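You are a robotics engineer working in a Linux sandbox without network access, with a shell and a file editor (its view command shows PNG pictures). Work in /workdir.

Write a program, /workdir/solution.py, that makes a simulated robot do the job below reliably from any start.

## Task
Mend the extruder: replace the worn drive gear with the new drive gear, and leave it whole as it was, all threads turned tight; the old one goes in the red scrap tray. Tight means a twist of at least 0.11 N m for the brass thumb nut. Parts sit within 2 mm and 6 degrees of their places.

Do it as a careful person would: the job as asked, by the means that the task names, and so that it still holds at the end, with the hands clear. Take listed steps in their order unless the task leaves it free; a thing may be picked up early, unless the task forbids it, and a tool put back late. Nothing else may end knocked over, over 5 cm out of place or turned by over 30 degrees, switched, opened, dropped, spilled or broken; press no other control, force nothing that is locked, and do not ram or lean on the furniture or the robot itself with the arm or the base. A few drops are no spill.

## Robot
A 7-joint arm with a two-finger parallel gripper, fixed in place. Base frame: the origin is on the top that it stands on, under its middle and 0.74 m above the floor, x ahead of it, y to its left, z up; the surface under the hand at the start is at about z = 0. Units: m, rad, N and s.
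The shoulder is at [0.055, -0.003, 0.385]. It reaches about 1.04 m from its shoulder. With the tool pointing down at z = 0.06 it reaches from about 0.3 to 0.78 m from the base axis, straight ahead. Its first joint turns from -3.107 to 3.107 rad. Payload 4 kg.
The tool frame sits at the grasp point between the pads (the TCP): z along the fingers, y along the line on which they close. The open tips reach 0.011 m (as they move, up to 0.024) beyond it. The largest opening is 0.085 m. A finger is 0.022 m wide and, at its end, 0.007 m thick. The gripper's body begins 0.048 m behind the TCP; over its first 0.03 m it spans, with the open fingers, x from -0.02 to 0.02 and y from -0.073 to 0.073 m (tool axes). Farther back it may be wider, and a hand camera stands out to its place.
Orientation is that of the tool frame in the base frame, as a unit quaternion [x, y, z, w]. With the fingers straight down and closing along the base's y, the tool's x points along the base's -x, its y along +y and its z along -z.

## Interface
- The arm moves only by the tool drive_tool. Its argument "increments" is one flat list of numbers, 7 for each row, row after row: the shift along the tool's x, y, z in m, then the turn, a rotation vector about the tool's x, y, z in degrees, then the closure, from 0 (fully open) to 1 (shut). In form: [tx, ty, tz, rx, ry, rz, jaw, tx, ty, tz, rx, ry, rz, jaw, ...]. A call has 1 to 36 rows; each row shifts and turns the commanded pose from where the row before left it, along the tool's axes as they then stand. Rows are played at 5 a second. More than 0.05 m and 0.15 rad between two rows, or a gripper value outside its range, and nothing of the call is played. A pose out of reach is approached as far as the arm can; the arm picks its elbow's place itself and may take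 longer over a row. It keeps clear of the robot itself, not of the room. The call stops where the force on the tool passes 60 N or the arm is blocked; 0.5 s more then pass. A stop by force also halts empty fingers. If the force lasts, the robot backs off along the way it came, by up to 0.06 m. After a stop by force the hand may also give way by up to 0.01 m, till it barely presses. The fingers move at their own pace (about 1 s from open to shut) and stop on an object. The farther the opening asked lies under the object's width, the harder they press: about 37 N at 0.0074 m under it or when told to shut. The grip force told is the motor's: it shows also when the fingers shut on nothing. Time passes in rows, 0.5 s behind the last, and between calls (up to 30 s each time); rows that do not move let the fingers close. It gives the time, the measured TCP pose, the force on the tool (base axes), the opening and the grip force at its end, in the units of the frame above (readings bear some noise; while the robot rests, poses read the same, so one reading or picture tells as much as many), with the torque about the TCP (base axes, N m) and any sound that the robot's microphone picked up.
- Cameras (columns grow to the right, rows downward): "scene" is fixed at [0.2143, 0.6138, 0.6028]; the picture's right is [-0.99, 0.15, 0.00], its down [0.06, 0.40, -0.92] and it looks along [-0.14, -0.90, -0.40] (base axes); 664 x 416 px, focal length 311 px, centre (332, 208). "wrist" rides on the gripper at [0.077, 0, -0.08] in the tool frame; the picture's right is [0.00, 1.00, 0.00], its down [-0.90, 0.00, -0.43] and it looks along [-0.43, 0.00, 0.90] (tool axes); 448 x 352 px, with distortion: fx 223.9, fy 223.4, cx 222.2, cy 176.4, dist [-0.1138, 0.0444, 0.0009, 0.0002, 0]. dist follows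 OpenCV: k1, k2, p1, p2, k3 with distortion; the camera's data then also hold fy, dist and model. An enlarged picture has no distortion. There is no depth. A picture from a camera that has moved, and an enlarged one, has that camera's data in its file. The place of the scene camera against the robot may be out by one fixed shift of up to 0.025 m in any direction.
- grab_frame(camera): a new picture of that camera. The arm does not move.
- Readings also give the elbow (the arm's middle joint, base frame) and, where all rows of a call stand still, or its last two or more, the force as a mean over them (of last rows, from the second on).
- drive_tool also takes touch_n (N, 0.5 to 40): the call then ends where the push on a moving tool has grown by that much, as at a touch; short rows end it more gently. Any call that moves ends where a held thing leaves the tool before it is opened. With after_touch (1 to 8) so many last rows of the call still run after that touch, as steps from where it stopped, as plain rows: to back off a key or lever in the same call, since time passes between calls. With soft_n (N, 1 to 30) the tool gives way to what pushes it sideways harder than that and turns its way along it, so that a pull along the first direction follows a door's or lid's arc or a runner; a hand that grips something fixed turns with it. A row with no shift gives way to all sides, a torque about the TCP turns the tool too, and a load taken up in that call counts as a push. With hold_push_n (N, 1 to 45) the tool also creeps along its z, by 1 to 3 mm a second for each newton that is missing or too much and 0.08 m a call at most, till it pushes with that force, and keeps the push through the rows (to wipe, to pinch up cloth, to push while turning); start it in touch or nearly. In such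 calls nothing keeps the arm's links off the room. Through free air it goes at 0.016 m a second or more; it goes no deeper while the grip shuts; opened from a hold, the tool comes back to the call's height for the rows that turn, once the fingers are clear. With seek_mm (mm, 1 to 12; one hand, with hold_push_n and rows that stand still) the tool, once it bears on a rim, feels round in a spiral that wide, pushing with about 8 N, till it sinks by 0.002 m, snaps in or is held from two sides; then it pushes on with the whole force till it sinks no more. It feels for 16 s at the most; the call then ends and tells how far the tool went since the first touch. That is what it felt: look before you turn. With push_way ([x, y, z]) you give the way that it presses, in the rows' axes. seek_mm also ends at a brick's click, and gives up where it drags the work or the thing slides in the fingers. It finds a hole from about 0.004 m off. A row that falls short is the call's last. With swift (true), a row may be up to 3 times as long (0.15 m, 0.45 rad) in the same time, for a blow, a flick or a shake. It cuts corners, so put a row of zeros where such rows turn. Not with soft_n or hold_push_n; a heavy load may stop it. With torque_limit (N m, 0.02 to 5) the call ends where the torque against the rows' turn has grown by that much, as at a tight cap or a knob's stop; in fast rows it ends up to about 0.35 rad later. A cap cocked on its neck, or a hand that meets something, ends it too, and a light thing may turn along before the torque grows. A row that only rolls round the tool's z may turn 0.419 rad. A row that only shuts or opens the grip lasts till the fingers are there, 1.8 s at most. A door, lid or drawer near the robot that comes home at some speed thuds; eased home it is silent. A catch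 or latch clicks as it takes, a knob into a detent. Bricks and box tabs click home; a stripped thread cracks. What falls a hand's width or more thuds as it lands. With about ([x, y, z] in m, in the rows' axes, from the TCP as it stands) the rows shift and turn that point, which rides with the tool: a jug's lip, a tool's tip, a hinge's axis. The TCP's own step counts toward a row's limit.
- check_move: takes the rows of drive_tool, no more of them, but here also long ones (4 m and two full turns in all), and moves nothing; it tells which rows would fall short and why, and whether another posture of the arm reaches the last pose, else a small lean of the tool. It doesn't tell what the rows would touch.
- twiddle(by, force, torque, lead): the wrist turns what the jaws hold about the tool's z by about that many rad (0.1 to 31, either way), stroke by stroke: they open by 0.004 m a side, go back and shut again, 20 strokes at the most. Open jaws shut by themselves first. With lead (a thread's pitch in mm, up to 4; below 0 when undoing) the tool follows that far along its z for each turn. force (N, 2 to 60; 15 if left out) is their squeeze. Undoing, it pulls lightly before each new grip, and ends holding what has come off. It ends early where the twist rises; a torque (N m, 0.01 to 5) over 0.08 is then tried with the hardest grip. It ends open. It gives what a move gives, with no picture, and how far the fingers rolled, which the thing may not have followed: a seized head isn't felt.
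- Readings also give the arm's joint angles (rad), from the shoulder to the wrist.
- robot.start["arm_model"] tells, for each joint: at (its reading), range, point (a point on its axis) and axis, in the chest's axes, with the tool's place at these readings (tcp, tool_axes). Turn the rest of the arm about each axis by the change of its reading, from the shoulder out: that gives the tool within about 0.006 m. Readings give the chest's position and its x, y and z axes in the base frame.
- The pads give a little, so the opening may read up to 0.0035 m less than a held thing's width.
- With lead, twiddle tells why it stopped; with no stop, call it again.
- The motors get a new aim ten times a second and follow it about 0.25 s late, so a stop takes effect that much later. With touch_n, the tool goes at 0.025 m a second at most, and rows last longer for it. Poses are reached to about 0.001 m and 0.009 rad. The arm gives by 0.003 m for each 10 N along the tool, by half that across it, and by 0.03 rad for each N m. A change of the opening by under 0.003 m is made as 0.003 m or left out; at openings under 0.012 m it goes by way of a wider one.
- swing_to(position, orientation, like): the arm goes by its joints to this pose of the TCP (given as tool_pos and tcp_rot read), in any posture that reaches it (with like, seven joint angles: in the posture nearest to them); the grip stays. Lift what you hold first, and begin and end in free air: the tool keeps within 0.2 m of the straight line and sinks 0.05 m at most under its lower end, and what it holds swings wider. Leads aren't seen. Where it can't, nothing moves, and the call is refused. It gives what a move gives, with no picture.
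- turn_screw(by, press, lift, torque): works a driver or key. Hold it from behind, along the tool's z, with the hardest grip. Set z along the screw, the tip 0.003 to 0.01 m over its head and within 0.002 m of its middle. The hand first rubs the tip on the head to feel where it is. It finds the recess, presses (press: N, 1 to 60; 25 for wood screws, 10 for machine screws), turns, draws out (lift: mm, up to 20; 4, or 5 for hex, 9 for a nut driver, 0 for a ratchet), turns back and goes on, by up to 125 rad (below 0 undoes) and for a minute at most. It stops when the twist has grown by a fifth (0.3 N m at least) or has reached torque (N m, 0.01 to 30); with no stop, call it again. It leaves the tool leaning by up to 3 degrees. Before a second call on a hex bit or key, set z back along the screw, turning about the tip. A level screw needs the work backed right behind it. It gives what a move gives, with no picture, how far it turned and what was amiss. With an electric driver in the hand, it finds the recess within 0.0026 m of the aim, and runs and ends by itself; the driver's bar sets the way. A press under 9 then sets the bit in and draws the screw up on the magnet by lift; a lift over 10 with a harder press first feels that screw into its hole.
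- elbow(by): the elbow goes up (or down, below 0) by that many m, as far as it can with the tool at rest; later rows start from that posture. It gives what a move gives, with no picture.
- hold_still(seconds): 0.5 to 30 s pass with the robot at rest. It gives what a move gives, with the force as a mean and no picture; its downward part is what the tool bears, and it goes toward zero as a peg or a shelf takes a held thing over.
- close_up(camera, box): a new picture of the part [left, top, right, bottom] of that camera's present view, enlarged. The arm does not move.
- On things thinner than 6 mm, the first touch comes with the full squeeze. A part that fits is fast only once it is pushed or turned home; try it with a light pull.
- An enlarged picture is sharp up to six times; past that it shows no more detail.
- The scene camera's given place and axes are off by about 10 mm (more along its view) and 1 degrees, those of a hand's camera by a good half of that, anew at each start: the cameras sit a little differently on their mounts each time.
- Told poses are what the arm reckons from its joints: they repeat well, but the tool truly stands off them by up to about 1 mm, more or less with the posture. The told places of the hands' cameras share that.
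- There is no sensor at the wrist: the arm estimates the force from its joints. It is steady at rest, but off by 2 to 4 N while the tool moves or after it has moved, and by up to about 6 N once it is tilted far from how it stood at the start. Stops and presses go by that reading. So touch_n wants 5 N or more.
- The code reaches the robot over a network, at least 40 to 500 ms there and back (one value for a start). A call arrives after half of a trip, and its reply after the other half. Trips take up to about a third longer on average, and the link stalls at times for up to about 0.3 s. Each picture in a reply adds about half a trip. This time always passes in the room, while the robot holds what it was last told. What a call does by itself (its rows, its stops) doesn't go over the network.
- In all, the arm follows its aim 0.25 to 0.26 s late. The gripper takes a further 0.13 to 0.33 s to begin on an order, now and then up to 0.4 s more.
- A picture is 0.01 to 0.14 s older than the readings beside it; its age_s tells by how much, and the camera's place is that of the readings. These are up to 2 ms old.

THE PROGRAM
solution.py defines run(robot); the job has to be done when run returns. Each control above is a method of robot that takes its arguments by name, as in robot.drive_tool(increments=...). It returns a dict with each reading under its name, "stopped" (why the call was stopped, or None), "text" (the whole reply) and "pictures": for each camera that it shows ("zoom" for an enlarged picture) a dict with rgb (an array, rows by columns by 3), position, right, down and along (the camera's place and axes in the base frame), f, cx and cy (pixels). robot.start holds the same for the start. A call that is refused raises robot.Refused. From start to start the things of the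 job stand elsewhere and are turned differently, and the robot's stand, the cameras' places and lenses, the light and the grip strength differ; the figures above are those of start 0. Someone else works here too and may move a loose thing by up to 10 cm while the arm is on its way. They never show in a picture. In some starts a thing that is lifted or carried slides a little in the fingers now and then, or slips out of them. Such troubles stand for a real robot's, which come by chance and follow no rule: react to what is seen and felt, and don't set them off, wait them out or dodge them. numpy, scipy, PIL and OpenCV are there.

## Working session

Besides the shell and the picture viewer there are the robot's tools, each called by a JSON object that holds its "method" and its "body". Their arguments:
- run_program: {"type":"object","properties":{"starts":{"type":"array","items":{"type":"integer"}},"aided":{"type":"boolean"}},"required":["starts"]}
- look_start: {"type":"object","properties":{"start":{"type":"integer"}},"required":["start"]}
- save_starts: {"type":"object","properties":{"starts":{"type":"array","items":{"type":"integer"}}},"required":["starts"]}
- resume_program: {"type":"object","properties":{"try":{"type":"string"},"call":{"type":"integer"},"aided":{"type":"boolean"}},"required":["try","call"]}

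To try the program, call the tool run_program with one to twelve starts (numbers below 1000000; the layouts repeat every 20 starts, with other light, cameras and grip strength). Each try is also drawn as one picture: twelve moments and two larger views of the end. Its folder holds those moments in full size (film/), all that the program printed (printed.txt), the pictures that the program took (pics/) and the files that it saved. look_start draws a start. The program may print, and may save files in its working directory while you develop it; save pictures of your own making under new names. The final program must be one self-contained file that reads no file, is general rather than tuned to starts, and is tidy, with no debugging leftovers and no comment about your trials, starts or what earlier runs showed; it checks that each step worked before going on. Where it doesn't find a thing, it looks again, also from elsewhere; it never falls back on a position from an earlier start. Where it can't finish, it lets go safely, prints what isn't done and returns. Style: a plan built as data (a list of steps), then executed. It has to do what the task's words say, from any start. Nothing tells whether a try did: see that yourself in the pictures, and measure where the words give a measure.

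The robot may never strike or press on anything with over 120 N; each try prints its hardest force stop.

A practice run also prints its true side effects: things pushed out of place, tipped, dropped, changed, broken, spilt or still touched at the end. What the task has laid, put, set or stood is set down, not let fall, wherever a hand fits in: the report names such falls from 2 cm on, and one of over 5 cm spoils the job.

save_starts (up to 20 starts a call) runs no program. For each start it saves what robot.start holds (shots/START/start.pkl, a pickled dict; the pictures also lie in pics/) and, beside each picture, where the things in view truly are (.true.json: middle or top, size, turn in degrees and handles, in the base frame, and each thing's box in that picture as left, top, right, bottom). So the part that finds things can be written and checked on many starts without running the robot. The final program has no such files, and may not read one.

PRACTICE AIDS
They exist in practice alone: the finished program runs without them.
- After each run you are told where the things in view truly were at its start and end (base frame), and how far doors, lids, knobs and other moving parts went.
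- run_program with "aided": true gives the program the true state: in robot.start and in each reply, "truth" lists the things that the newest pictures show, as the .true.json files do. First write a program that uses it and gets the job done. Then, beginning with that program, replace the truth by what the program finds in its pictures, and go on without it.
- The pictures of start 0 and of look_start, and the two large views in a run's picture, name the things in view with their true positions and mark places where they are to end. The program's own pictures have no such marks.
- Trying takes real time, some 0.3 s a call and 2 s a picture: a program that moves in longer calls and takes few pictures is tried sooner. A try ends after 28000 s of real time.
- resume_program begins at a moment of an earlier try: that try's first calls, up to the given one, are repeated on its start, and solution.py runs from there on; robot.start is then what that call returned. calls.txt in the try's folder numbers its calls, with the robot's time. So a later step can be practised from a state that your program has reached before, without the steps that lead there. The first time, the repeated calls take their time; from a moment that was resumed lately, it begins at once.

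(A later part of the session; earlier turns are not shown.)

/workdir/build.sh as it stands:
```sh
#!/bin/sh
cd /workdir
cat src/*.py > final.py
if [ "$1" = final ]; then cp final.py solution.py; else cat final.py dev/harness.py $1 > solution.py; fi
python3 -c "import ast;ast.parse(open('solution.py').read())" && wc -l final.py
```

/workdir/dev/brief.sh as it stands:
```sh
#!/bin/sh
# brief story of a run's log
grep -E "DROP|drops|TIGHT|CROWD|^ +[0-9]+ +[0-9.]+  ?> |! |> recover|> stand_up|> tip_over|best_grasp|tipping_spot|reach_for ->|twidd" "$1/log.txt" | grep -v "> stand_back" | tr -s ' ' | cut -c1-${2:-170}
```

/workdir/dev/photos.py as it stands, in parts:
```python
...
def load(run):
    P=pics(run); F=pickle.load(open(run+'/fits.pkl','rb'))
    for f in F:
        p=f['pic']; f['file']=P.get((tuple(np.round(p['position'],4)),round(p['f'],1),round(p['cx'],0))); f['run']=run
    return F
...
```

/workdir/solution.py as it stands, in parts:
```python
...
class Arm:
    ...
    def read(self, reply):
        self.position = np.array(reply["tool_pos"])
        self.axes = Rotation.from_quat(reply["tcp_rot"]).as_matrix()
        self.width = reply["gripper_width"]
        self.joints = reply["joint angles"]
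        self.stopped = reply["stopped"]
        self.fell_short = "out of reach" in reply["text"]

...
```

```bash
cd /workdir && for s in 37 40 39; do echo == $s; grep -n "frame" runs/021_start$s/log.txt | grep -o "^[0-9]*: *[0-9]* \|tray([-0-9,]*)" | paste -s -d' ' | sed 's/\([0-9]*: *[0-9]* \) tray/\n\1 tray/g' | awk '{print $1,$2,$3,$4}' | uniq -f2 | head; done; dev/brief.sh runs/021_start37 140; dev/brief.sh runs/021_start40 140
```

```text
== 37
6: 5  
15: 9 tray(392,-570,20) 
44: 31 tray(-139,-111,20) 
434: 244 tray(-144,-112,20) 
== 40
6: 5  
18: 10 tray(392,-570,20) 
47: 32 tray(-140,-109,20) 
380: 218 tray(-142,-112,20) 
== 39
6: 5  
15: 9 tray(392,-570,20) 
44: 31 tray(-139,-111,20) 
106: 67 tray(-139,-111,20) 163:
208: 120 tray(-139,-111,20) 
330: 194 tray(-140,-111,20) 
442: 245 tray(-140,-111,20) 459:
573: 321 tray(-140,-111,20) 646:
877: 489 tray(-140,-111,20) 
 0 0.0 > find_extruder()
 12 16.2 > calibrate()
 28 41.2 > find(new gear)
 32 46.4 > take_off(front nut)
 64 175.7 > take_off(rear nut)
 96 301.4 > take_off(fan)
 100 304.6 TIGHT [ 15. -89.3 0. ] 275.0564615593043
 115 332.5 > take_off(heat sink)
 119 336.1 TIGHT [-53.3 -68.1 0. ] 215.4393849389548
 127 351.3 ! lift_off Slipped()
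 127 351.3 ! take_off Slipped()
 127 351.3 > recover(heat sink)
 130 354.6 > take_off(heat sink)
 134 358.3 TIGHT [-73.1 -45.5 0. ] 182.18939802373606
 149 384.0 > scrap(worn gear)
 168 413.2 > find(fan)
 172 417.4 > pick_up(front nut)
 177 421.9 = best_grasp(front nut, ., ()) -> (2.793,0) 
 186 439.9 = reach_for -> True 
 193 448.0 CROWD front nut fan [ -18.2 -106.7 0. ] [ 15.4 -88.4 0. ]
 194 450.7 > set_down(front nut, [ -18.2 -106.7 0. ], 3.64)
 199 460.7 > find(heat sink)
 203 463.8 > pick_up(rear nut)
 208 468.7 = best_grasp(rear nut, ., ()) -> (3.665,0) 
 212 477.7 = reach_for -> False 
 220 483.1 = best_grasp(rear nut, ., ()) -> (4.712,0) 
 228 500.2 = reach_for -> True 
 235 509.0 CROWD rear nut heat sink [-73.3 -83.5 0. ] [-72.2 -45.7 0. ]
 236 512.5 > set_down(rear nut, [-73.3 -83.5 0. ], 4.683)
 241 521.9 > put_on(new gear)
 246 525.2 = best_grasp(new gear, ., ()) -> (3.665,0) 
 254 540.2 = reach_for -> True 
 266 559.3 > put_on(heat sink)
 271 563.0 = best_grasp(heat sink, ., ()) -> (4.751,0) 
 280 584.4 = reach_for -> True 
 292 605.9 > put_on(fan)
 297 609.8 = best_grasp(fan, ., ()) -> (4.799,0) 
 311 636.6 = reach_for -> True 
 323 658.3 > screw_on(rear nut)
 328 662.1 = best_grasp(rear nut, ., ()) -> (3.316,0) 
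 336 677.2 = reach_for -> True 
 375 823.7 > screw_on(front nut)
 381 829.2 = best_grasp(front nut, ., ()) -> (3.665,0) 
 390 846.3 = reach_for -> True 
 425 974.0 > tighten(rear nut)
 432 996.2 ~twidd 0 p=[ 15.8 15.1 110.3] y=256.3 F=[-0.3, 0.6, 1.1] Tz=-0.12 w=27.6 g=0.0 j3=-0.13 ['fingers rolled: 0.0', 'strokes: 2', 'st
 432 996.2 > tighten(front nut)
 439 1022.0 ~twidd 0 p=[-15.1 -16. 109.9] y=216.6 F=[1.0, -0.6, 0.6] Tz=-0.12 w=26.7 g=0.1 j3=0.07 ['fingers rolled: 0.698', 'strokes: 2']
 443 1051.2 ~twidd 0 p=[-15.2 -15.9 110.7] y=252.6 F=[0.5, -0.6, 1.1] Tz=0.0 w=27.6 g=0.0 j3=-0.14 ['fingers rolled: 0.017', 'strokes: 2', '
 443 1051.2 > inspect()
 448 1055.5 > withdraw()
 0 0.0 > find_extruder()
 13 14.7 > calibrate()
 29 34.6 > find(new gear)
 33 39.3 > take_off(front nut)
 65 160.2 > take_off(rear nut)
 97 277.5 > take_off(fan)
 101 280.4 TIGHT [ 12.2 -83.5 0. ] 271.22855537264496
 116 304.5 > take_off(heat sink)
 120 307.7 TIGHT [-50. -64.8 0. ] 252.99382972700909
 135 331.0 > scrap(worn gear)
 154 355.3 > find(fan)
 158 358.7 > pick_up(front nut)
 163 361.9 = best_grasp(front nut, ., ()) -> (3.665,0) 
 172 376.4 = reach_for -> True 
 179 382.7 CROWD front nut fan [ 49.1 -87.3 0. ] [ 11.4 -83.7 0. ]
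 180 385.2 > set_down(front nut, [ 49.1 -87.3 0. ], 3.045)
 185 393.9 > find(heat sink)
 189 396.7 > pick_up(rear nut)
 194 401.8 = best_grasp(rear nut, ., ()) -> (3.665,0) 
 202 414.6 = reach_for -> True 
 209 421.5 CROWD rear nut heat sink [-88.7 -59.1 0. ] [-51.2 -64.8 0. ]
 210 424.0 > set_down(rear nut, [-88.7 -59.1 0. ], 2.989)
 215 431.4 > put_on(new gear)
 220 434.1 = best_grasp(new gear, ., ()) -> (3.665,0) 
 229 447.3 = reach_for -> True 
 241 463.3 > put_on(heat sink)
 246 466.2 = best_grasp(heat sink, ., ()) -> (4.42,0) 
 271 506.6 = reach_for -> True 
 283 525.1 > put_on(fan)
 288 528.2 = best_grasp(fan, ., ()) -> (4.736,0) 
 313 567.0 = reach_for -> True 
 325 585.2 > screw_on(rear nut)
 330 588.2 = best_grasp(rear nut, ., ()) -> (4.189,0) 
 339 602.1 = reach_for -> True 
 375 731.8 > screw_on(front nut)
 381 736.5 = best_grasp(front nut, ., ()) -> (4.363,0) 
 389 749.3 = reach_for -> True 
 425 881.8 > tighten(rear nut)
 432 902.7 ~twidd 0 p=[ 15.5 15.2 110.1] y=244.5 F=[-0.5, 1.2, 1.0] Tz=0.0 w=27.7 g=0.2 j3=0.02 ['fingers rolled: 0.017', 'strokes: 2', 'sto
 432 902.7 > tighten(front nut)
 439 924.7 ~twidd 0 p=[-15.7 -16.3 110.5] y=254.8 F=[-2.1, 0.9, -0.3] Tz=0.08 w=28.0 g=0.0 j3=-0.14 ['fingers rolled: 0.035', 'strokes: 2', 
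 439 924.7 > inspect()
 444 928.6 > withdraw()
```

```bash
cd /workdir && ./build.sh final && python3 - <<'E'
import ast,re,collections
s=open('solution.py').read(); t=ast.parse(s)
names=collections.Counter(re.findall(r'[A-Za-z_]\w*',s))
for n in ast.walk(t):
    if isinstance(n,(ast.FunctionDef,ast.ClassDef)) and names[n.name]<2: print('unused def',n.name)
    if isinstance(n,ast.Name) and isinstance(n.ctx,ast.Store) and names[n.id]<2: print('unused name',n.id,n.lineno)
    if isinstance(n,ast.Attribute) and isinstance(n.ctx,ast.Store) and names[n.attr]<2: print('unused attr',n.attr,n.lineno)
for f in ast.walk(t):
    if isinstance(f,ast.FunctionDef):
        st={n.id for n in ast.walk(f) if isinstance(n,ast.Name) and isinstance(n.ctx,ast.Store)}|{a.arg for a in f.args.args}
        ld={n.id for n in ast.walk(f) if isinstance(n,ast.Name) and isinstance(n.ctx,ast.Load)}
        u=st-ld-{'_','self'}
        if u: print(f.name,u)
E
grep -n "#" solution.py | cut -c1-140; grep -n -i "open(\|truth\|pickle\|start [0-9]\|trial\|tried" solution.py | cut -c1-140
```

```text
1357 final.py
unused def __post_init__
46:# ---------------------------------------------------------------- the parts
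47:# An outline lists edge samples of a part's top face: rows of point and tangent, in mm from
48:# the middle of that face.
117:    period: float  # the turn after which the outline repeats
118:    grain: float  # the size of its finest detail
119:    width: float  # along y, between the fingers
121:    grip_z: float = 0.0  # the TCP's height over the underside in a grip
122:    gap: float = 0.0  # how much wider than the part the fingers open
124:    length: float = None  # along x, for a cylinder that lies on its side
125:    tips: int = 0  # the quarter turns that it is away from upright
126:    weight: float = 1.0  # less for an outline so plain that it also fits the part's other side
159:# ---------------------------------------------------------------- seeing
398:# ---------------------------------------------------------------- moving
555:# ---------------------------------------------------------------- the job
556:# The extruder's frame has its origin on the bench under the motor shaft; -y is the open side,
557:# where the tray stands. The hand keeps to that side. Yaws of the hand are given in this frame.
567:TIGHT = 0.15  # N m, with a margin over what is asked
587:    seat: tuple  # of its underside, in the extruder's frame
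588:    entry_z: float  # the top of the stud or shaft that it goes on
590:    place: str = "seat"  # or "hand", "bench", "tray", "astray"
592:    stance: Shape = None  # how it was last seen to lie
593:    pose: Pose = None  # where it was last seen to lie
594:    lost_yaw: float = 0.0  # how it was turned when it went astray
595:    sightings: list = field(default_factory=list)  # since it went astray
596:    hold: Pose = None  # in the tool's frame
597:    hold_seen: np.ndarray = None  # where the camera takes that place to be
598:    tight_z: float = None  # a nut's top as it was found
647:    # -- getting about
681:    # -- finding the extruder
743:    # -- finding the loose things
828:    # -- room for the hand
907:    # -- picking up and setting down
953:        unsure = part.place == "astray" or shape.tips  # a part that leans or lies may match badly from close by
992:        if abs(slide @ sight) < MM:  # less than the camera can tell
1014:            self.travel(point - 0.03 * self.tool(yaw)[:, 0], self.tool(yaw))  # so that the part does not hide it
1020:    # -- parts that have slipped out of the fingers
1093:    # -- the nuts
1168:    # -- taking parts off and putting them on
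1221:    # -- the steps of the plan
884:    def best_grasp(self, part, bench, tried):
885:        """The yaw and lean of the hand that have most room around the part, unlike those tried in vain; or None."""
900:                    - 0.015 * sum(abs(np.sin(yaw - earlier)) < 0.4 for earlier in tried))
973:        tried = []
976:            grasp = self.best_grasp(part, bench, [yaw for foot, yaw in tried if apart(foot, part.foot) < 0.02])
981:            tried.append((part.foot, grasp[0]))
```

{"method": "run_program", "body": {"starts": [100,101,102,103,104,105,106,107,108,109]}}

```text
start 100: the program ran to its end; ended at 188 s after 96 calls; force stops 0; side effects: none; picture: runs/022_start100/film.png
truly, at the start (base frame, m): new drive gear middle [0.348, -0.345, 0.007], turned 75.0 degrees; extruder heat sink middle [0.282, -0.43, 0.069], turned 90.0 degrees; extruder fan middle [0.282, -0.43, 0.079], turned 90.0 degrees; brass thumb nut middle [0.297, -0.446, 0.089], turned 90.0 degrees; brass thumb nut middle [0.266, -0.415, 0.089], turned 90.0 degrees; red scrap tray top [0.392, -0.57, 0.004], turned 90.0 degrees; leaflet middle [0.105, -0.35, 0.133], turned 91.0 degrees; red scrap tray middle [0.392, -0.57, 0.01], turned 90.0 degrees
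truly, at the end (base frame, m): new drive gear middle [0.348, -0.345, 0.007], turned 75.0 degrees; extruder heat sink middle [0.282, -0.43, 0.069], turned 90.0 degrees; extruder fan middle [0.282, -0.43, 0.079], turned 90.0 degrees; brass thumb nut middle [0.266, -0.415, 0.089], turned 90.0 degrees; red scrap tray top [0.392, -0.57, 0.004], turned 90.0 degrees; red scrap tray middle [0.392, -0.57, 0.01], turned 90.0 degrees; leaflet middle [0.105, -0.35, 0.133], turned 91.0 degrees; nozzle case middle [0.377, -0.725, 0.025], turned 90.0 degrees; nozzle wire case middle [0.442, -0.75, 0.031], turned 90.0 degrees
Stopped: the front nut was not found. Not done: take off the front nut; take off the rear nut; take off the fan; take off the heat sink; put the worn gear in the scrap tray; put on the new gear; put on the heat sink; put on the fan; screw on the rear nut; screw on the front nut; tighten the rear nut; tighten the front nut; inspect the extruder.

start 101: the program ran to its end; ended at 725 s after 346 calls; force stops 0; side effects: none; picture: runs/022_start101/film.png
truly, at the start (base frame, m): extruder heat sink middle [0.317, 0.15, 0.069], turned -135.0 degrees; extruder fan middle [0.317, 0.15, 0.079], turned -135.0 degrees; brass thumb nut middle [0.317, 0.172, 0.089], turned -135.0 degrees; brass thumb nut middle [0.317, 0.128, 0.089], turned -135.0 degrees; red scrap tray top [0.338, 0.327, 0.004], turned -135.0 degrees; leaflet middle [0.438, -0.102, 0.133], turned -142.0 degrees
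truly, at the end (base frame, m): extruder heat sink middle [0.316, 0.15, 0.069], turned -135.0 degrees; extruder fan middle [0.317, 0.15, 0.08], turned -135.0 degrees; brass thumb nut middle [0.317, 0.172, 0.089], turned 5.0 degrees; brass thumb nut middle [0.317, 0.128, 0.089], turned 12.0 degrees; worn drive gear middle [0.339, 0.327, 0.011], turned -135.0 degrees; red scrap tray top [0.338, 0.327, 0.004], turned -135.0 degrees; red scrap tray middle [0.338, 0.327, 0.01], turned -135.0 degrees; leaflet middle [0.438, -0.102, 0.133], turned -142.0 degrees
The extruder is mended.

start 102: the program ran to its end; ended at 726 s after 346 calls; force stops 0; side effects: none; picture: runs/022_start102/film.png
truly, at the start (base frame, m): new drive gear middle [0.335, 0.059, 0.007], turned -150.0 degrees; extruder heat sink middle [0.33, -0.118, 0.069], turned -180.0 degrees; extruder fan middle [0.33, -0.118, 0.079], turned -180.0 degrees; red scrap tray top [0.47, -0.008, 0.004], turned 180.0 degrees; nozzle case middle [0.625, -0.023, 0.025], turned 180.0 degrees; red scrap tray middle [0.47, -0.008, 0.01], turned 180.0 degrees; nozzle wire case middle [0.65, 0.042, 0.031], turned 180.0 degrees; bed spray bottle middle [0.735, 0.017, 0.05], turned 180.0 degrees
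truly, at the end (base frame, m): extruder heat sink middle [0.329, -0.118, 0.069], turned -180.0 degrees; extruder fan middle [0.33, -0.118, 0.08], turned 180.0 degrees; brass thumb nut middle [0.346, -0.102, 0.089], turned -37.0 degrees; brass thumb nut middle [0.314, -0.134, 0.089], turned -31.0 degrees; worn drive gear middle [0.472, -0.007, 0.011], turned -180.0 degrees; red scrap tray top [0.47, -0.008, 0.004], turned -180.0 degrees; red scrap tray middle [0.47, -0.008, 0.01], turned -180.0 degrees; leaflet middle [0.225, -0.353, 0.133], turned 163.0 degrees; nozzle case middle [0.625, -0.023, 0.025], turned 180.0 degrees; nozzle wire case middle [0.65, 0.042, 0.031], turned 180.0 degrees
The extruder is mended.

start 103: the program ran to its end; ended at 3 s after 2 calls; force stops 0; side effects: none; picture: runs/022_start103/film.png
truly, at the start (base frame, m): new drive gear middle [0.388, 0.372, 0.007], turned -170.0 degrees; extruder heat sink middle [0.43, 0.282, 0.069], turned -180.0 degrees; extruder fan middle [0.43, 0.282, 0.079], turned -180.0 degrees; brass thumb nut middle [0.446, 0.298, 0.089], turned -180.0 degrees; brass thumb nut middle [0.414, 0.266, 0.089], turned -180.0 degrees; red scrap tray top [0.57, 0.392, 0.004], turned 180.0 degrees; orange t-shirt middle [-0.158, 0.247, 0.026], its own corners (two of the hem, then the upper outer ends) [[-0.181, 0.302, 0.006], [-0.134, 0.277, 0.002], [-0.192, 0.238, 0.001], [-0.012, 0.249, 0.007]], the middle of its top edge [-0.12, 0.208, 0.002], 20% lying open
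truly, at the end (base frame, m): new drive gear middle [0.388, 0.372, 0.007], turned -170.0 degrees; extruder heat sink middle [0.43, 0.282, 0.069], turned -180.0 degrees; extruder fan middle [0.43, 0.282, 0.079], turned -180.0 degrees; brass thumb nut middle [0.446, 0.298, 0.089], turned -180.0 degrees; brass thumb nut middle [0.414, 0.266, 0.089], turned -180.0 degrees; red scrap tray top [0.57, 0.392, 0.004], turned 180.0 degrees
Stopped: the arm was stopped (stopped in row 2: the arm was blocked (arm near the robot's body); the commanded pose is now the measured one). Not done: find the extruder; measure the extruder; find the new gear; take off the front nut; take off the rear nut; take off the fan; take off the heat sink; put the worn gear in the scrap tray; put on the new gear; put on the heat sink; put on the fan; screw on the rear nut; screw on the front nut; tighten the rear nut; tighten the front nut; inspect the extruder.

start 104: the program ran to its end; ended at 1038 s after 507 calls; force stops 0; side effects: none; picture: runs/022_start104/film.png
truly, at the start (base frame, m): new drive gear middle [0.353, 0.392, 0.007], turned 168.0 degrees; extruder heat sink middle [0.43, 0.282, 0.069], turned -180.0 degrees; extruder fan middle [0.43, 0.282, 0.079], turned -180.0 degrees; brass thumb nut middle [0.446, 0.298, 0.089], turned -180.0 degrees; brass thumb nut middle [0.414, 0.266, 0.089], turned -180.0 degrees; red scrap tray top [0.57, 0.392, 0.004], turned -180.0 degrees; leaflet middle [0.418, 0.014, 0.133], turned 169.0 degrees
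truly, at the end (base frame, m): extruder heat sink middle [0.43, 0.282, 0.069], turned 0.0 degrees; extruder fan middle [0.43, 0.282, 0.08], turned 180.0 degrees; brass thumb nut middle [0.446, 0.298, 0.089], turned -29.0 degrees; brass thumb nut middle [0.414, 0.266, 0.089], turned -41.0 degrees; worn drive gear middle [0.572, 0.392, 0.011], turned 180.0 degrees; red scrap tray top [0.57, 0.392, 0.004], turned 180.0 degrees; red scrap tray middle [0.57, 0.392, 0.01], turned 180.0 degrees; nozzle case middle [0.725, 0.377, 0.025], turned -180.0 degrees; leaflet middle [0.418, 0.014, 0.133], turned 169.0 degrees; nozzle wire case middle [0.75, 0.442, 0.031], turned -180.0 degrees
The extruder is mended.

start 105: the program ran to its end; ended at 824 s after 363 calls; force stops 0; side effects: none; picture: runs/022_start105/film.png
truly, at the start (base frame, m): new drive gear middle [0.441, -0.345, 0.007], turned 89.0 degrees; extruder heat sink middle [0.332, -0.43, 0.069], turned 90.0 degrees; extruder fan middle [0.332, -0.43, 0.079], turned 90.0 degrees; brass thumb nut middle [0.347, -0.446, 0.089], turned 90.0 degrees; brass thumb nut middle [0.316, -0.415, 0.089], turned 90.0 degrees; red scrap tray top [0.442, -0.57, 0.004], turned 90.0 degrees; leaflet middle [0.147, -0.348, 0.133], turned 101.0 degrees
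truly, at the end (base frame, m): extruder heat sink middle [0.332, -0.431, 0.069], turned 90.0 degrees; extruder fan middle [0.332, -0.43, 0.08], turned 90.0 degrees; brass thumb nut middle [0.347, -0.446, 0.089], turned -128.0 degrees; brass thumb nut middle [0.316, -0.415, 0.089], turned -122.0 degrees; worn drive gear middle [0.442, -0.572, 0.011], turned 90.0 degrees; red scrap tray top [0.442, -0.57, 0.004], turned 90.0 degrees; red scrap tray middle [0.442, -0.57, 0.01], turned 90.0 degrees; leaflet middle [0.147, -0.348, 0.133], turned 101.0 degrees; nozzle case middle [0.427, -0.725, 0.025], turned 90.0 degrees; nozzle wire case middle [0.492, -0.75, 0.031], turned 90.0 degrees
The extruder is mended.

start 106: the program ran to its end; ended at 747 s after 352 calls; force stops 0; side effects: none; picture: runs/022_start106/film.png
truly, at the start (base frame, m): new drive gear middle [0.21, 0.219, 0.007], turned -100.0 degrees; extruder heat sink middle [0.317, 0.15, 0.069], turned -135.0 degrees; extruder fan middle [0.317, 0.15, 0.079], turned -135.0 degrees; brass thumb nut middle [0.317, 0.172, 0.089], turned -135.0 degrees; brass thumb nut middle [0.317, 0.128, 0.089], turned -135.0 degrees; red scrap tray top [0.338, 0.327, 0.004], turned -135.0 degrees; leaflet middle [0.362, -0.057, 0.133], turned -142.0 degrees
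truly, at the end (base frame, m): extruder heat sink middle [0.317, 0.15, 0.069], turned -135.0 degrees; extruder fan middle [0.316, 0.15, 0.08], turned -135.0 degrees; brass thumb nut middle [0.317, 0.172, 0.089], turned 4.0 degrees; brass thumb nut middle [0.317, 0.128, 0.089], turned 37.0 degrees; worn drive gear middle [0.339, 0.327, 0.011], turned -135.0 degrees; red scrap tray top [0.338, 0.327, 0.004], turned -135.0 degrees; red scrap tray middle [0.338, 0.327, 0.01], turned -135.0 degrees; leaflet middle [0.362, -0.057, 0.133], turned -142.0 degrees; nozzle case middle [0.458, 0.426, 0.025], turned -135.0 degrees; nozzle wire case middle [0.43, 0.489, 0.031], turned -135.0 degrees
The extruder is mended.

start 107: the program ran to its end; ended at 869 s after 365 calls; force stops 0; side effects: none; picture: runs/022_start107/film.png
truly, at the start (base frame, m): new drive gear middle [0.35, 0.405, 0.007], turned 152.0 degrees; extruder heat sink middle [0.43, 0.282, 0.069], turned -180.0 degrees; extruder fan middle [0.43, 0.282, 0.079], turned -180.0 degrees; brass thumb nut middle [0.446, 0.298, 0.089], turned -180.0 degrees; brass thumb nut middle [0.414, 0.266, 0.089], turned -180.0 degrees; red scrap tray top [0.57, 0.392, 0.004], turned -180.0 degrees; leaflet middle [0.358, 0.076, 0.133], turned -173.0 degrees; red scrap tray middle [0.57, 0.392, 0.01], turned -180.0 degrees; nozzle case middle [0.725, 0.377, 0.025], turned -180.0 degrees
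truly, at the end (base frame, m): extruder heat sink middle [0.43, 0.282, 0.069], turned -180.0 degrees; extruder fan middle [0.43, 0.282, 0.08], turned 180.0 degrees; brass thumb nut middle [0.446, 0.298, 0.089], turned -39.0 degrees; brass thumb nut middle [0.414, 0.266, 0.089], turned -43.0 degrees; worn drive gear middle [0.572, 0.392, 0.011], turned -180.0 degrees; red scrap tray top [0.57, 0.392, 0.004], turned -180.0 degrees; red scrap tray middle [0.57, 0.392, 0.01], turned -180.0 degrees; leaflet middle [0.358, 0.076, 0.133], turned -173.0 degrees
The extruder is mended.

start 108: the program ran to its end; ended at 1070 s after 463 calls; force stops 0; side effects: none; picture: runs/022_start108/film.png
truly, at the start (base frame, m): new drive gear middle [0.443, -0.357, 0.007], turned 88.0 degrees; extruder heat sink middle [0.282, -0.43, 0.069], turned 90.0 degrees; extruder fan middle [0.282, -0.43, 0.079], turned 90.0 degrees; brass thumb nut middle [0.297, -0.446, 0.089], turned 90.0 degrees; brass thumb nut middle [0.266, -0.415, 0.089], turned 90.0 degrees; red scrap tray top [0.392, -0.57, 0.004], turned 90.0 degrees; leaflet middle [0.122, -0.382, 0.133], turned 88.0 degrees; red scrap tray middle [0.392, -0.57, 0.01], turned 90.0 degrees
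truly, at the end (base frame, m): extruder heat sink middle [0.282, -0.43, 0.069], turned 90.0 degrees; extruder fan middle [0.282, -0.43, 0.08], turned 90.0 degrees; brass thumb nut middle [0.297, -0.446, 0.089], turned -125.0 degrees; brass thumb nut middle [0.266, -0.415, 0.089], turned -72.0 degrees; worn drive gear middle [0.392, -0.571, 0.011], turned 90.0 degrees; red scrap tray top [0.392, -0.57, 0.004], turned 90.0 degrees; red scrap tray middle [0.392, -0.57, 0.01], turned 90.0 degrees; leaflet middle [0.122, -0.382, 0.133], turned 88.0 degrees; nozzle case middle [0.377, -0.725, 0.025], turned 90.0 degrees; nozzle wire case middle [0.442, -0.75, 0.031], turned 90.0 degrees
The extruder is mended.

start 109: the program ran to its end; ended at 1054 s after 492 calls; force stops 0; side effects: none; picture: runs/022_start109/film.png
truly, at the start (base frame, m): new drive gear middle [0.261, 0.24, 0.007], turned -156.0 degrees; extruder heat sink middle [0.317, 0.15, 0.069], turned -135.0 degrees; extruder fan middle [0.317, 0.15, 0.079], turned -135.0 degrees; brass thumb nut middle [0.317, 0.172, 0.089], turned -135.0 degrees; brass thumb nut middle [0.317, 0.128, 0.089], turned -135.0 degrees; red scrap tray top [0.338, 0.327, 0.004], turned -135.0 degrees; nozzle wire case middle [0.43, 0.489, 0.031], turned -135.0 degrees; nozzle case middle [0.458, 0.426, 0.025], turned -135.0 degrees; red scrap tray middle [0.338, 0.327, 0.01], turned -135.0 degrees; bed spray bottle middle [0.508, 0.532, 0.05], turned -135.0 degrees
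truly, at the end (base frame, m): extruder heat sink middle [0.317, 0.15, 0.069], turned -135.0 degrees; extruder fan middle [0.317, 0.15, 0.08], turned -135.0 degrees; brass thumb nut middle [0.317, 0.172, 0.089], turned -70.0 degrees; brass thumb nut middle [0.317, 0.128, 0.089], turned 2.0 degrees; worn drive gear middle [0.339, 0.328, 0.011], turned -135.0 degrees; red scrap tray top [0.338, 0.327, 0.004], turned -135.0 degrees; red scrap tray middle [0.338, 0.327, 0.01], turned -135.0 degrees; leaflet middle [0.382, -0.032, 0.133], turned -128.0 degrees; nozzle case middle [0.458, 0.426, 0.025], turned -135.0 degrees; nozzle wire case middle [0.43, 0.489, 0.031], turned -135.0 degrees
The extruder is mended.
```

```bash
cd /workdir && cat runs/022_start103/calls.txt; cat runs/022_start103/printed.txt; ls runs/022_start103/* runs/022_start100/pics | head -150 | paste -s -d' '; tail -50 runs/022_start100/calls.txt | paste -s -d' '
```

```text
1 1.6 s drive_tool
2 2.6 s drive_tool
Stopped: the arm was stopped (stopped in row 2: the arm was blocked (arm near the robot's body); the commanded pose is now the measured one). Not done: find the extruder; measure the extruder; find the new gear; take off the front nut; take off the rear nut; take off the fan; take off the heat sink; put the worn gear in the scrap tray; put on the new gear; put on the heat sink; put on the fan; screw on the rear nut; screw on the front nut; tighten the rear nut; tighten the front nut; inspect the extruder.
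runs/022_start103/calls.txt runs/022_start103/film.png runs/022_start103/printed.txt runs/022_start103/solution.py  runs/022_start100/pics: 000_scene.json 000_scene.png 000_wrist.json 000_wrist.png 006_wrist.json 006_wrist.png 007_zoom.json 007_zoom.png 008_zoom.json 008_zoom.png 009_zoom.json 009_zoom.png 010_zoom.json 010_zoom.png 011_zoom.json 011_zoom.png 012_zoom.json 012_zoom.png 015_zoom.json 015_zoom.png 016_wrist.json 016_wrist.png 018_zoom.json 018_zoom.png 019_wrist.json 019_wrist.png 024_zoom.json 024_zoom.png 026_zoom.json 026_zoom.png 029_zoom.json 029_zoom.png 031_zoom.json 031_zoom.png 033_zoom.json 033_zoom.png 036_zoom.json 036_zoom.png 038_zoom.json 038_zoom.png 042_wrist.json 042_wrist.png 043_zoom.json 043_zoom.png 046_wrist.json 046_wrist.png 054_zoom.json 054_zoom.png 072_zoom.json 072_zoom.png 075_zoom.json 075_zoom.png 083_zoom.json 083_zoom.png 085_zoom.json 085_zoom.png 089_wrist.json 089_wrist.png 090_zoom.json 090_zoom.png 091_zoom.json 091_zoom.png 092_zoom.json 092_zoom.png 093_zoom.json 093_zoom.png 094_zoom.json 094_zoom.png 095_zoom.json 095_zoom.png 099_wrist.json 099_wrist.png 102_wrist.json 102_wrist.png 105_wrist.json 105_wrist.png 110_wrist.json 110_wrist.png 113_wrist.json 113_wrist.png  runs/022_start103/film: 00_0s.png 01_0s.png 02_0s.png 03_0s.png 04_0s.png 05_0s.png 06_3s.png 07_3s.png 08_3s.png 09_3s.png 10_3s.png 11_3s.png  runs/022_start103/pics: 000_scene.json 000_scene.png 000_wrist.json 000_wrist.png
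47 47.0 s close_up 48 58.8 s drive_tool 49 69.8 s drive_tool 50 81.3 s drive_tool 51 92.9 s drive_tool 52 104.4 s drive_tool 53 116.0 s drive_tool 54 127.1 s drive_tool 55 138.5 s drive_tool 56 139.5 s drive_tool 57 139.6 s close_up 58 140.7 s drive_tool 59 142.2 s drive_tool 60 142.3 s close_up 61 143.8 s drive_tool 62 144.8 s drive_tool 63 145.6 s drive_tool 64 146.8 s drive_tool 65 148.2 s drive_tool 66 149.6 s drive_tool 67 149.7 s close_up 68 152.6 s drive_tool 69 152.7 s close_up 70 154.7 s drive_tool 71 155.5 s swing_to 72 155.6 s grab_frame 73 155.9 s close_up 74 156.4 s close_up 75 157.2 s close_up 76 158.0 s close_up 77 158.8 s close_up 78 159.4 s close_up 79 162.0 s drive_tool 80 163.4 s swing_to 81 163.5 s grab_frame 82 166.7 s drive_tool 83 167.5 s swing_to 84 167.6 s grab_frame 85 169.2 s drive_tool 86 171.2 s swing_to 87 171.3 s grab_frame 88 174.1 s drive_tool 89 176.7 s drive_tool 90 179.7 s swing_to 91 179.8 s grab_frame 92 181.2 s drive_tool 93 182.5 s swing_to 94 182.6 s grab_frame 95 185.4 s drive_tool 96 187.8 s drive_tool
```

View /workdir/runs/022_start103/film.png

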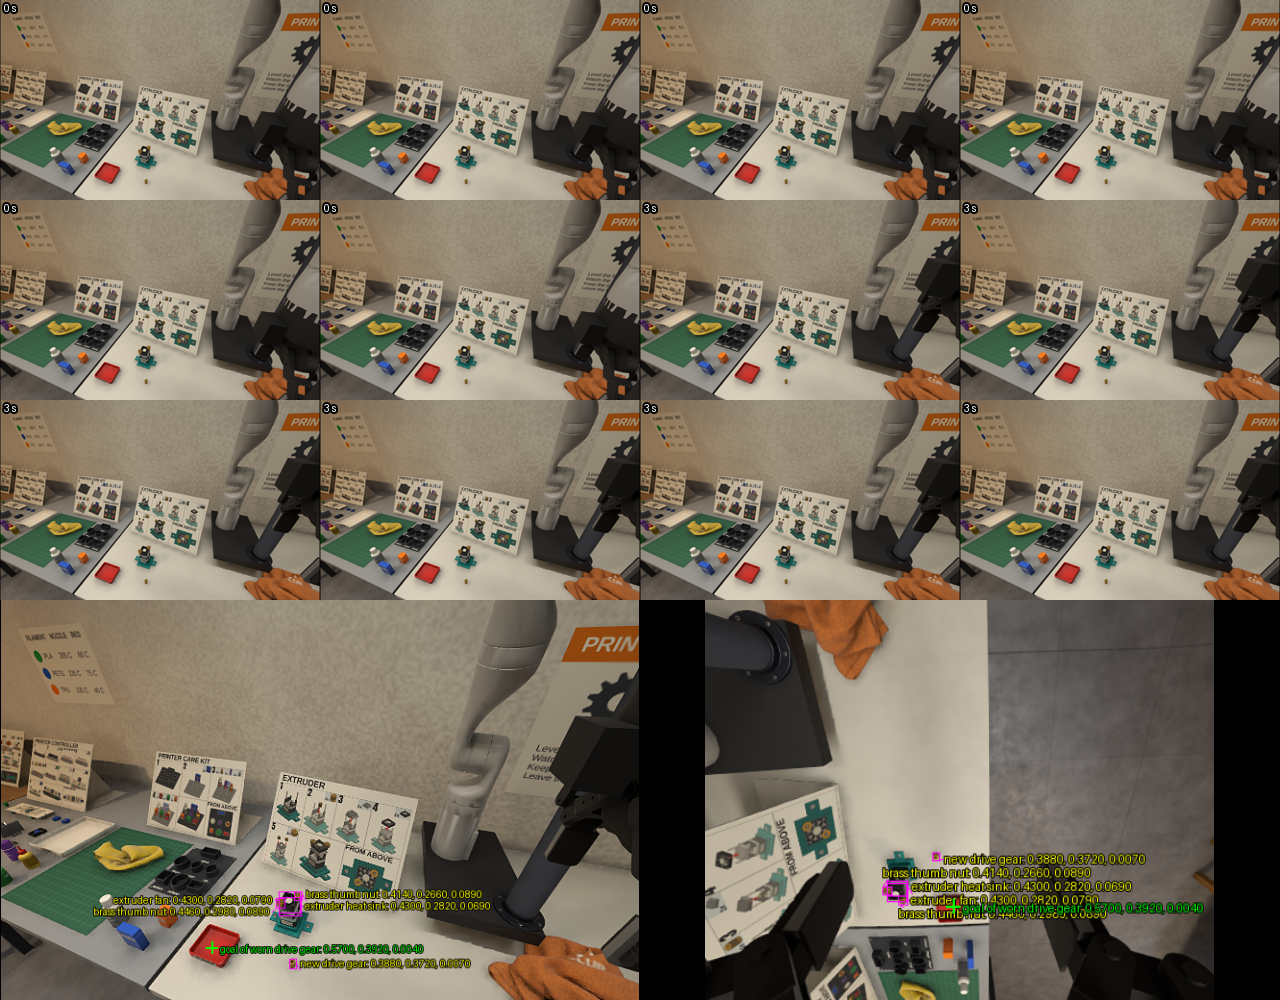

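View /workdir/runs/022_start100/film.png

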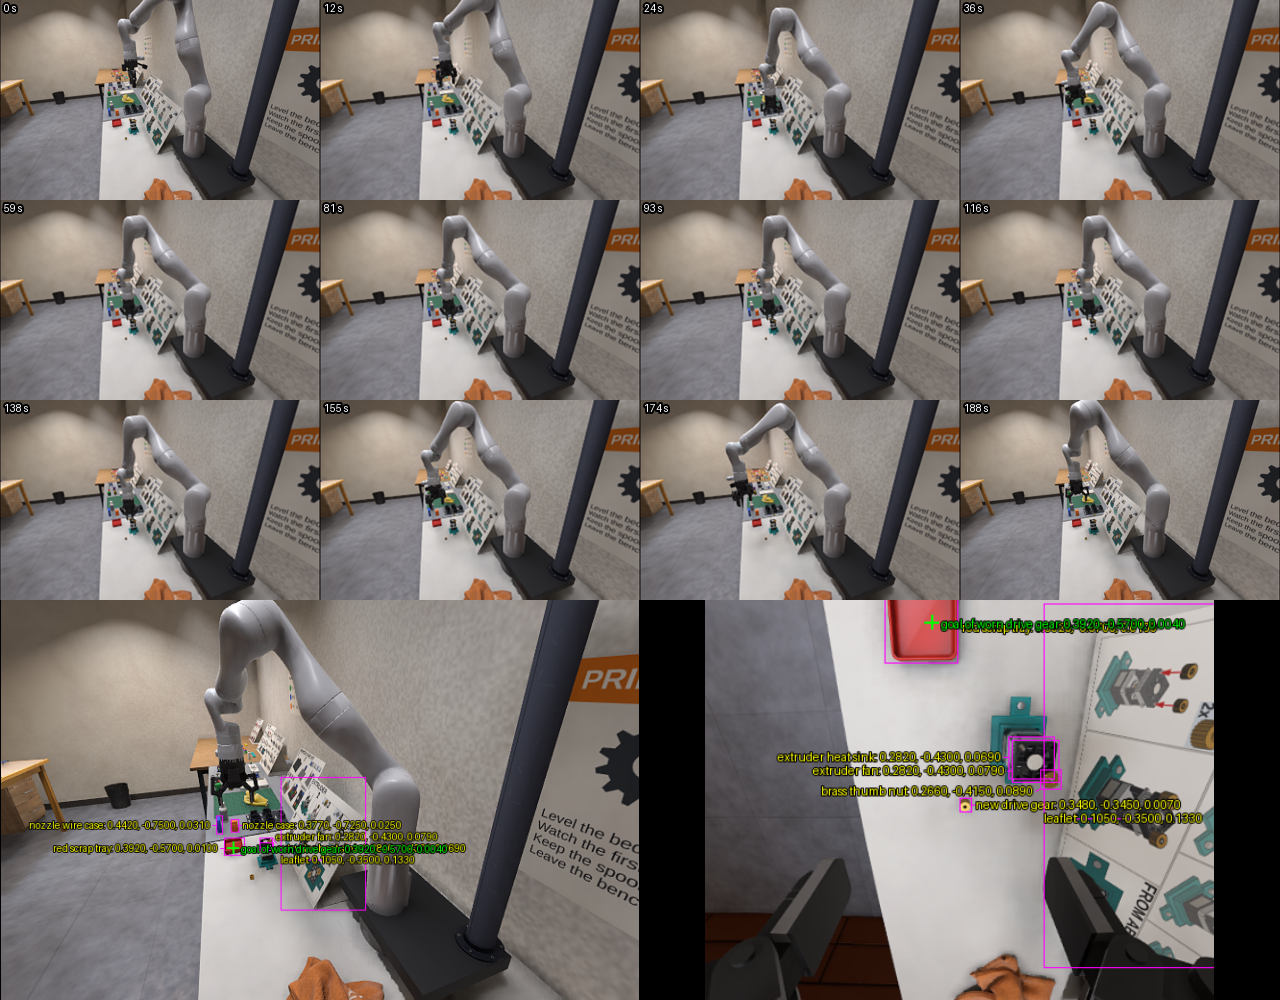

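{"method": "save_starts", "body": {"starts": [103]}}

```text
shots/103: start.pkl, pics/000_scene.true.json, pics/000_wrist.true.json
```

```bash
cd /workdir && python3 - <<'E'
import pickle,numpy as np,glob,os
np.set_printoptions(precision=3,suppress=True,linewidth=200)
for d in sorted(glob.glob('shots/*/start.pkl'),key=lambda p:int(p.split('/')[1])):
    s=pickle.load(open(d,'rb')); p=np.array(s['tool_pos'])
    print(d.split('/')[1],p,'az %.2f r %.2f'%(np.arctan2(p[1],p[0]-.055),np.hypot(p[0]-.055,p[1])),np.array(s['tcp_rot']),np.array(s['joint angles']),'cam',np.array(s['pictures']['scene']['position']))
s=pickle.load(open('shots/103/start.pkl','rb')); print(s['text'])
E
python3 -c "
import cv2,numpy as np
a=[cv2.imread(f'runs/022_start100/pics/{n}.png') for n in ('046_wrist','089_wrist','099_wrist','102_wrist','105_wrist','110_wrist','113_wrist','083_zoom','085_zoom')]
a=[cv2.resize(x,(560,440)) for x in a]
cv2.imwrite('pics/m.png',np.vstack([np.hstack(a[i:i+3]) for i in (0,3,6)]))"
```

```text
0 [ 0.322 -0.438  0.292] az -1.02 r 0.51 [0. 1. 0. 0.] [-0.993  0.569  0.066  1.454 -0.04   1.121 -2.073] cam [0.214 0.614 0.603]
1 [ 0.489 -0.066  0.372] az -0.15 r 0.44 [0.001 1.    0.    0.001] [ 0.431  0.4    0.846  1.592 -0.309  1.288 -2.681] cam [0.078 0.634 0.595]
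2 [ 0.404 -0.364  0.325] az -0.81 r 0.50 [0.    1.    0.001 0.001] [-0.773  0.518  0.072  1.431 -0.04   1.194 -2.292] cam [0.054 0.465 0.601]
3 [0.269 0.472 0.286] az 1.15 r 0.52 [0. 1. 0. 0.] [ 1.077  0.597 -0.127  1.433  0.079  1.117  1.927] cam [0.42  0.638 0.746]
4 [0.484 0.251 0.365] az 0.53 r 0.50 [0. 1. 0. 0.] [ 0.326  0.494 -0.332  1.367  0.161  1.307  2.478] cam [0.237 0.478 0.59 ]
5 [ 0.378 -0.39   0.337] az -0.88 r 0.51 [0.001 1.    0.    0.001] [-0.761  0.515  0.211  1.401 -0.11   1.236 -2.161] cam [0.044 0.612 0.608]
6 [0.308 0.345 0.303] az 0.94 r 0.43 [0.    1.    0.    0.001] [ 0.855  0.384 -0.126  1.735  0.056  1.025  2.142] cam [ 0.076 -0.475  0.603]
7 [0.167 0.458 0.302] az 1.33 r 0.47 [0.001 1.    0.001 0.   ] [ 1.269  0.478 -0.103  1.583  0.054  1.082  1.754] cam [0.4   0.493 0.58 ]
8 [ 0.53  -0.124  0.296] az -0.26 r 0.49 [-0.001  1.     0.     0.001] [ 0.253  0.613  0.841  1.562 -0.482  1.183 -2.457] cam [0.045 0.461 0.773]
9 [0.171 0.451 0.378] az 1.32 r 0.47 [0. 1. 0. 0.] [ 1.262  0.4   -0.096  1.447  0.038  1.297  1.78 ] cam [0.382 0.646 0.743]
10 [0.478 0.258 0.376] az 0.55 r 0.50 [-0.001  1.     0.    -0.001] [ 0.382  0.478 -0.272  1.349  0.127  1.333  2.487] cam [0.247 0.64  0.591]
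11 [0.531 0.067 0.31 ] az 0.14 r 0.48 [-0.001  1.     0.     0.   ] [-0.456  0.712 -1.049  1.525  0.634  1.276  2.466] cam [0.229 0.639 0.742]
12 [ 0.312 -0.396  0.313] az -0.99 r 0.47 [0. 1. 0. 0.] [-0.976  0.461  0.047  1.569 -0.023  1.114 -2.115] cam [0.073 0.486 0.75 ]
13 [0.107 0.447 0.333] az 1.46 r 0.45 [ 0.002  1.    -0.001 -0.001] [ 1.386  0.405 -0.113  1.593  0.047  1.148  1.628] cam [0.224 0.637 0.581]
14 [0.448 0.104 0.388] az 0.26 r 0.41 [0. 1. 0. 0.] [-0.429  0.396 -0.977  1.613  0.337  1.314  2.545] cam [0.05  0.626 0.747]
15 [ 0.4   -0.369  0.293] az -0.82 r 0.50 [-0.001  1.     0.     0.001] [-0.785  0.55   0.072  1.487 -0.042  1.105 -2.274] cam [ 0.237 -0.513  0.585]
16 [ 0.54  -0.035  0.377] az -0.07 r 0.49 [0.    1.    0.    0.001] [ 0.45   0.524  0.867  1.417 -0.398  1.382 -2.717] cam [0.218 0.621 0.751]
17 [ 0.255 -0.381  0.384] az -1.09 r 0.43 [0. 1. 0. 0.] [-1.044  0.305  0.079  1.566 -0.024  1.272 -2.016] cam [ 0.224 -0.497  0.579]
18 [0.184 0.422 0.374] az 1.27 r 0.44 [-0.001  1.     0.001  0.   ] [ 1.223  0.342 -0.079  1.546  0.026  1.251  1.836] cam [0.083 0.647 0.756]
19 [ 0.09  -0.519  0.283] az -1.50 r 0.52 [0.001 1.    0.    0.   ] [-1.477  0.599  0.065  1.433 -0.04   1.11  -1.593] cam [0.395 0.473 0.749]
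103 [0.088 0.433 0.342] az 1.50 r 0.43 [0. 1. 0. 0.] [ 1.433  0.361 -0.098  1.627  0.038  1.155  1.6  ] cam [0.231 0.617 0.599]
time_s: 0.0
tool_pos: [0.0876, 0.4335, 0.3424]
tcp_rot: [0.0, 1.0, 0.0, 0.0]
wrist_force: [0.0, 0.0, -0.1]
torque: [0.0, 0.0, -0.01]
gripper_width: 0.0852
gripper_force: 0.1
joint angles: [1.433, 0.361, -0.098, 1.627, 0.038, 1.155, 1.6]
elbow: [0.0861, 0.146, 0.779]
chest position: [0.0, 0.0, 0.3848]
chest axes: [[1.0, 0.0, 0.0], [0.0, 1.0, 0.0], [0.0, 0.0, 1.0]]
```

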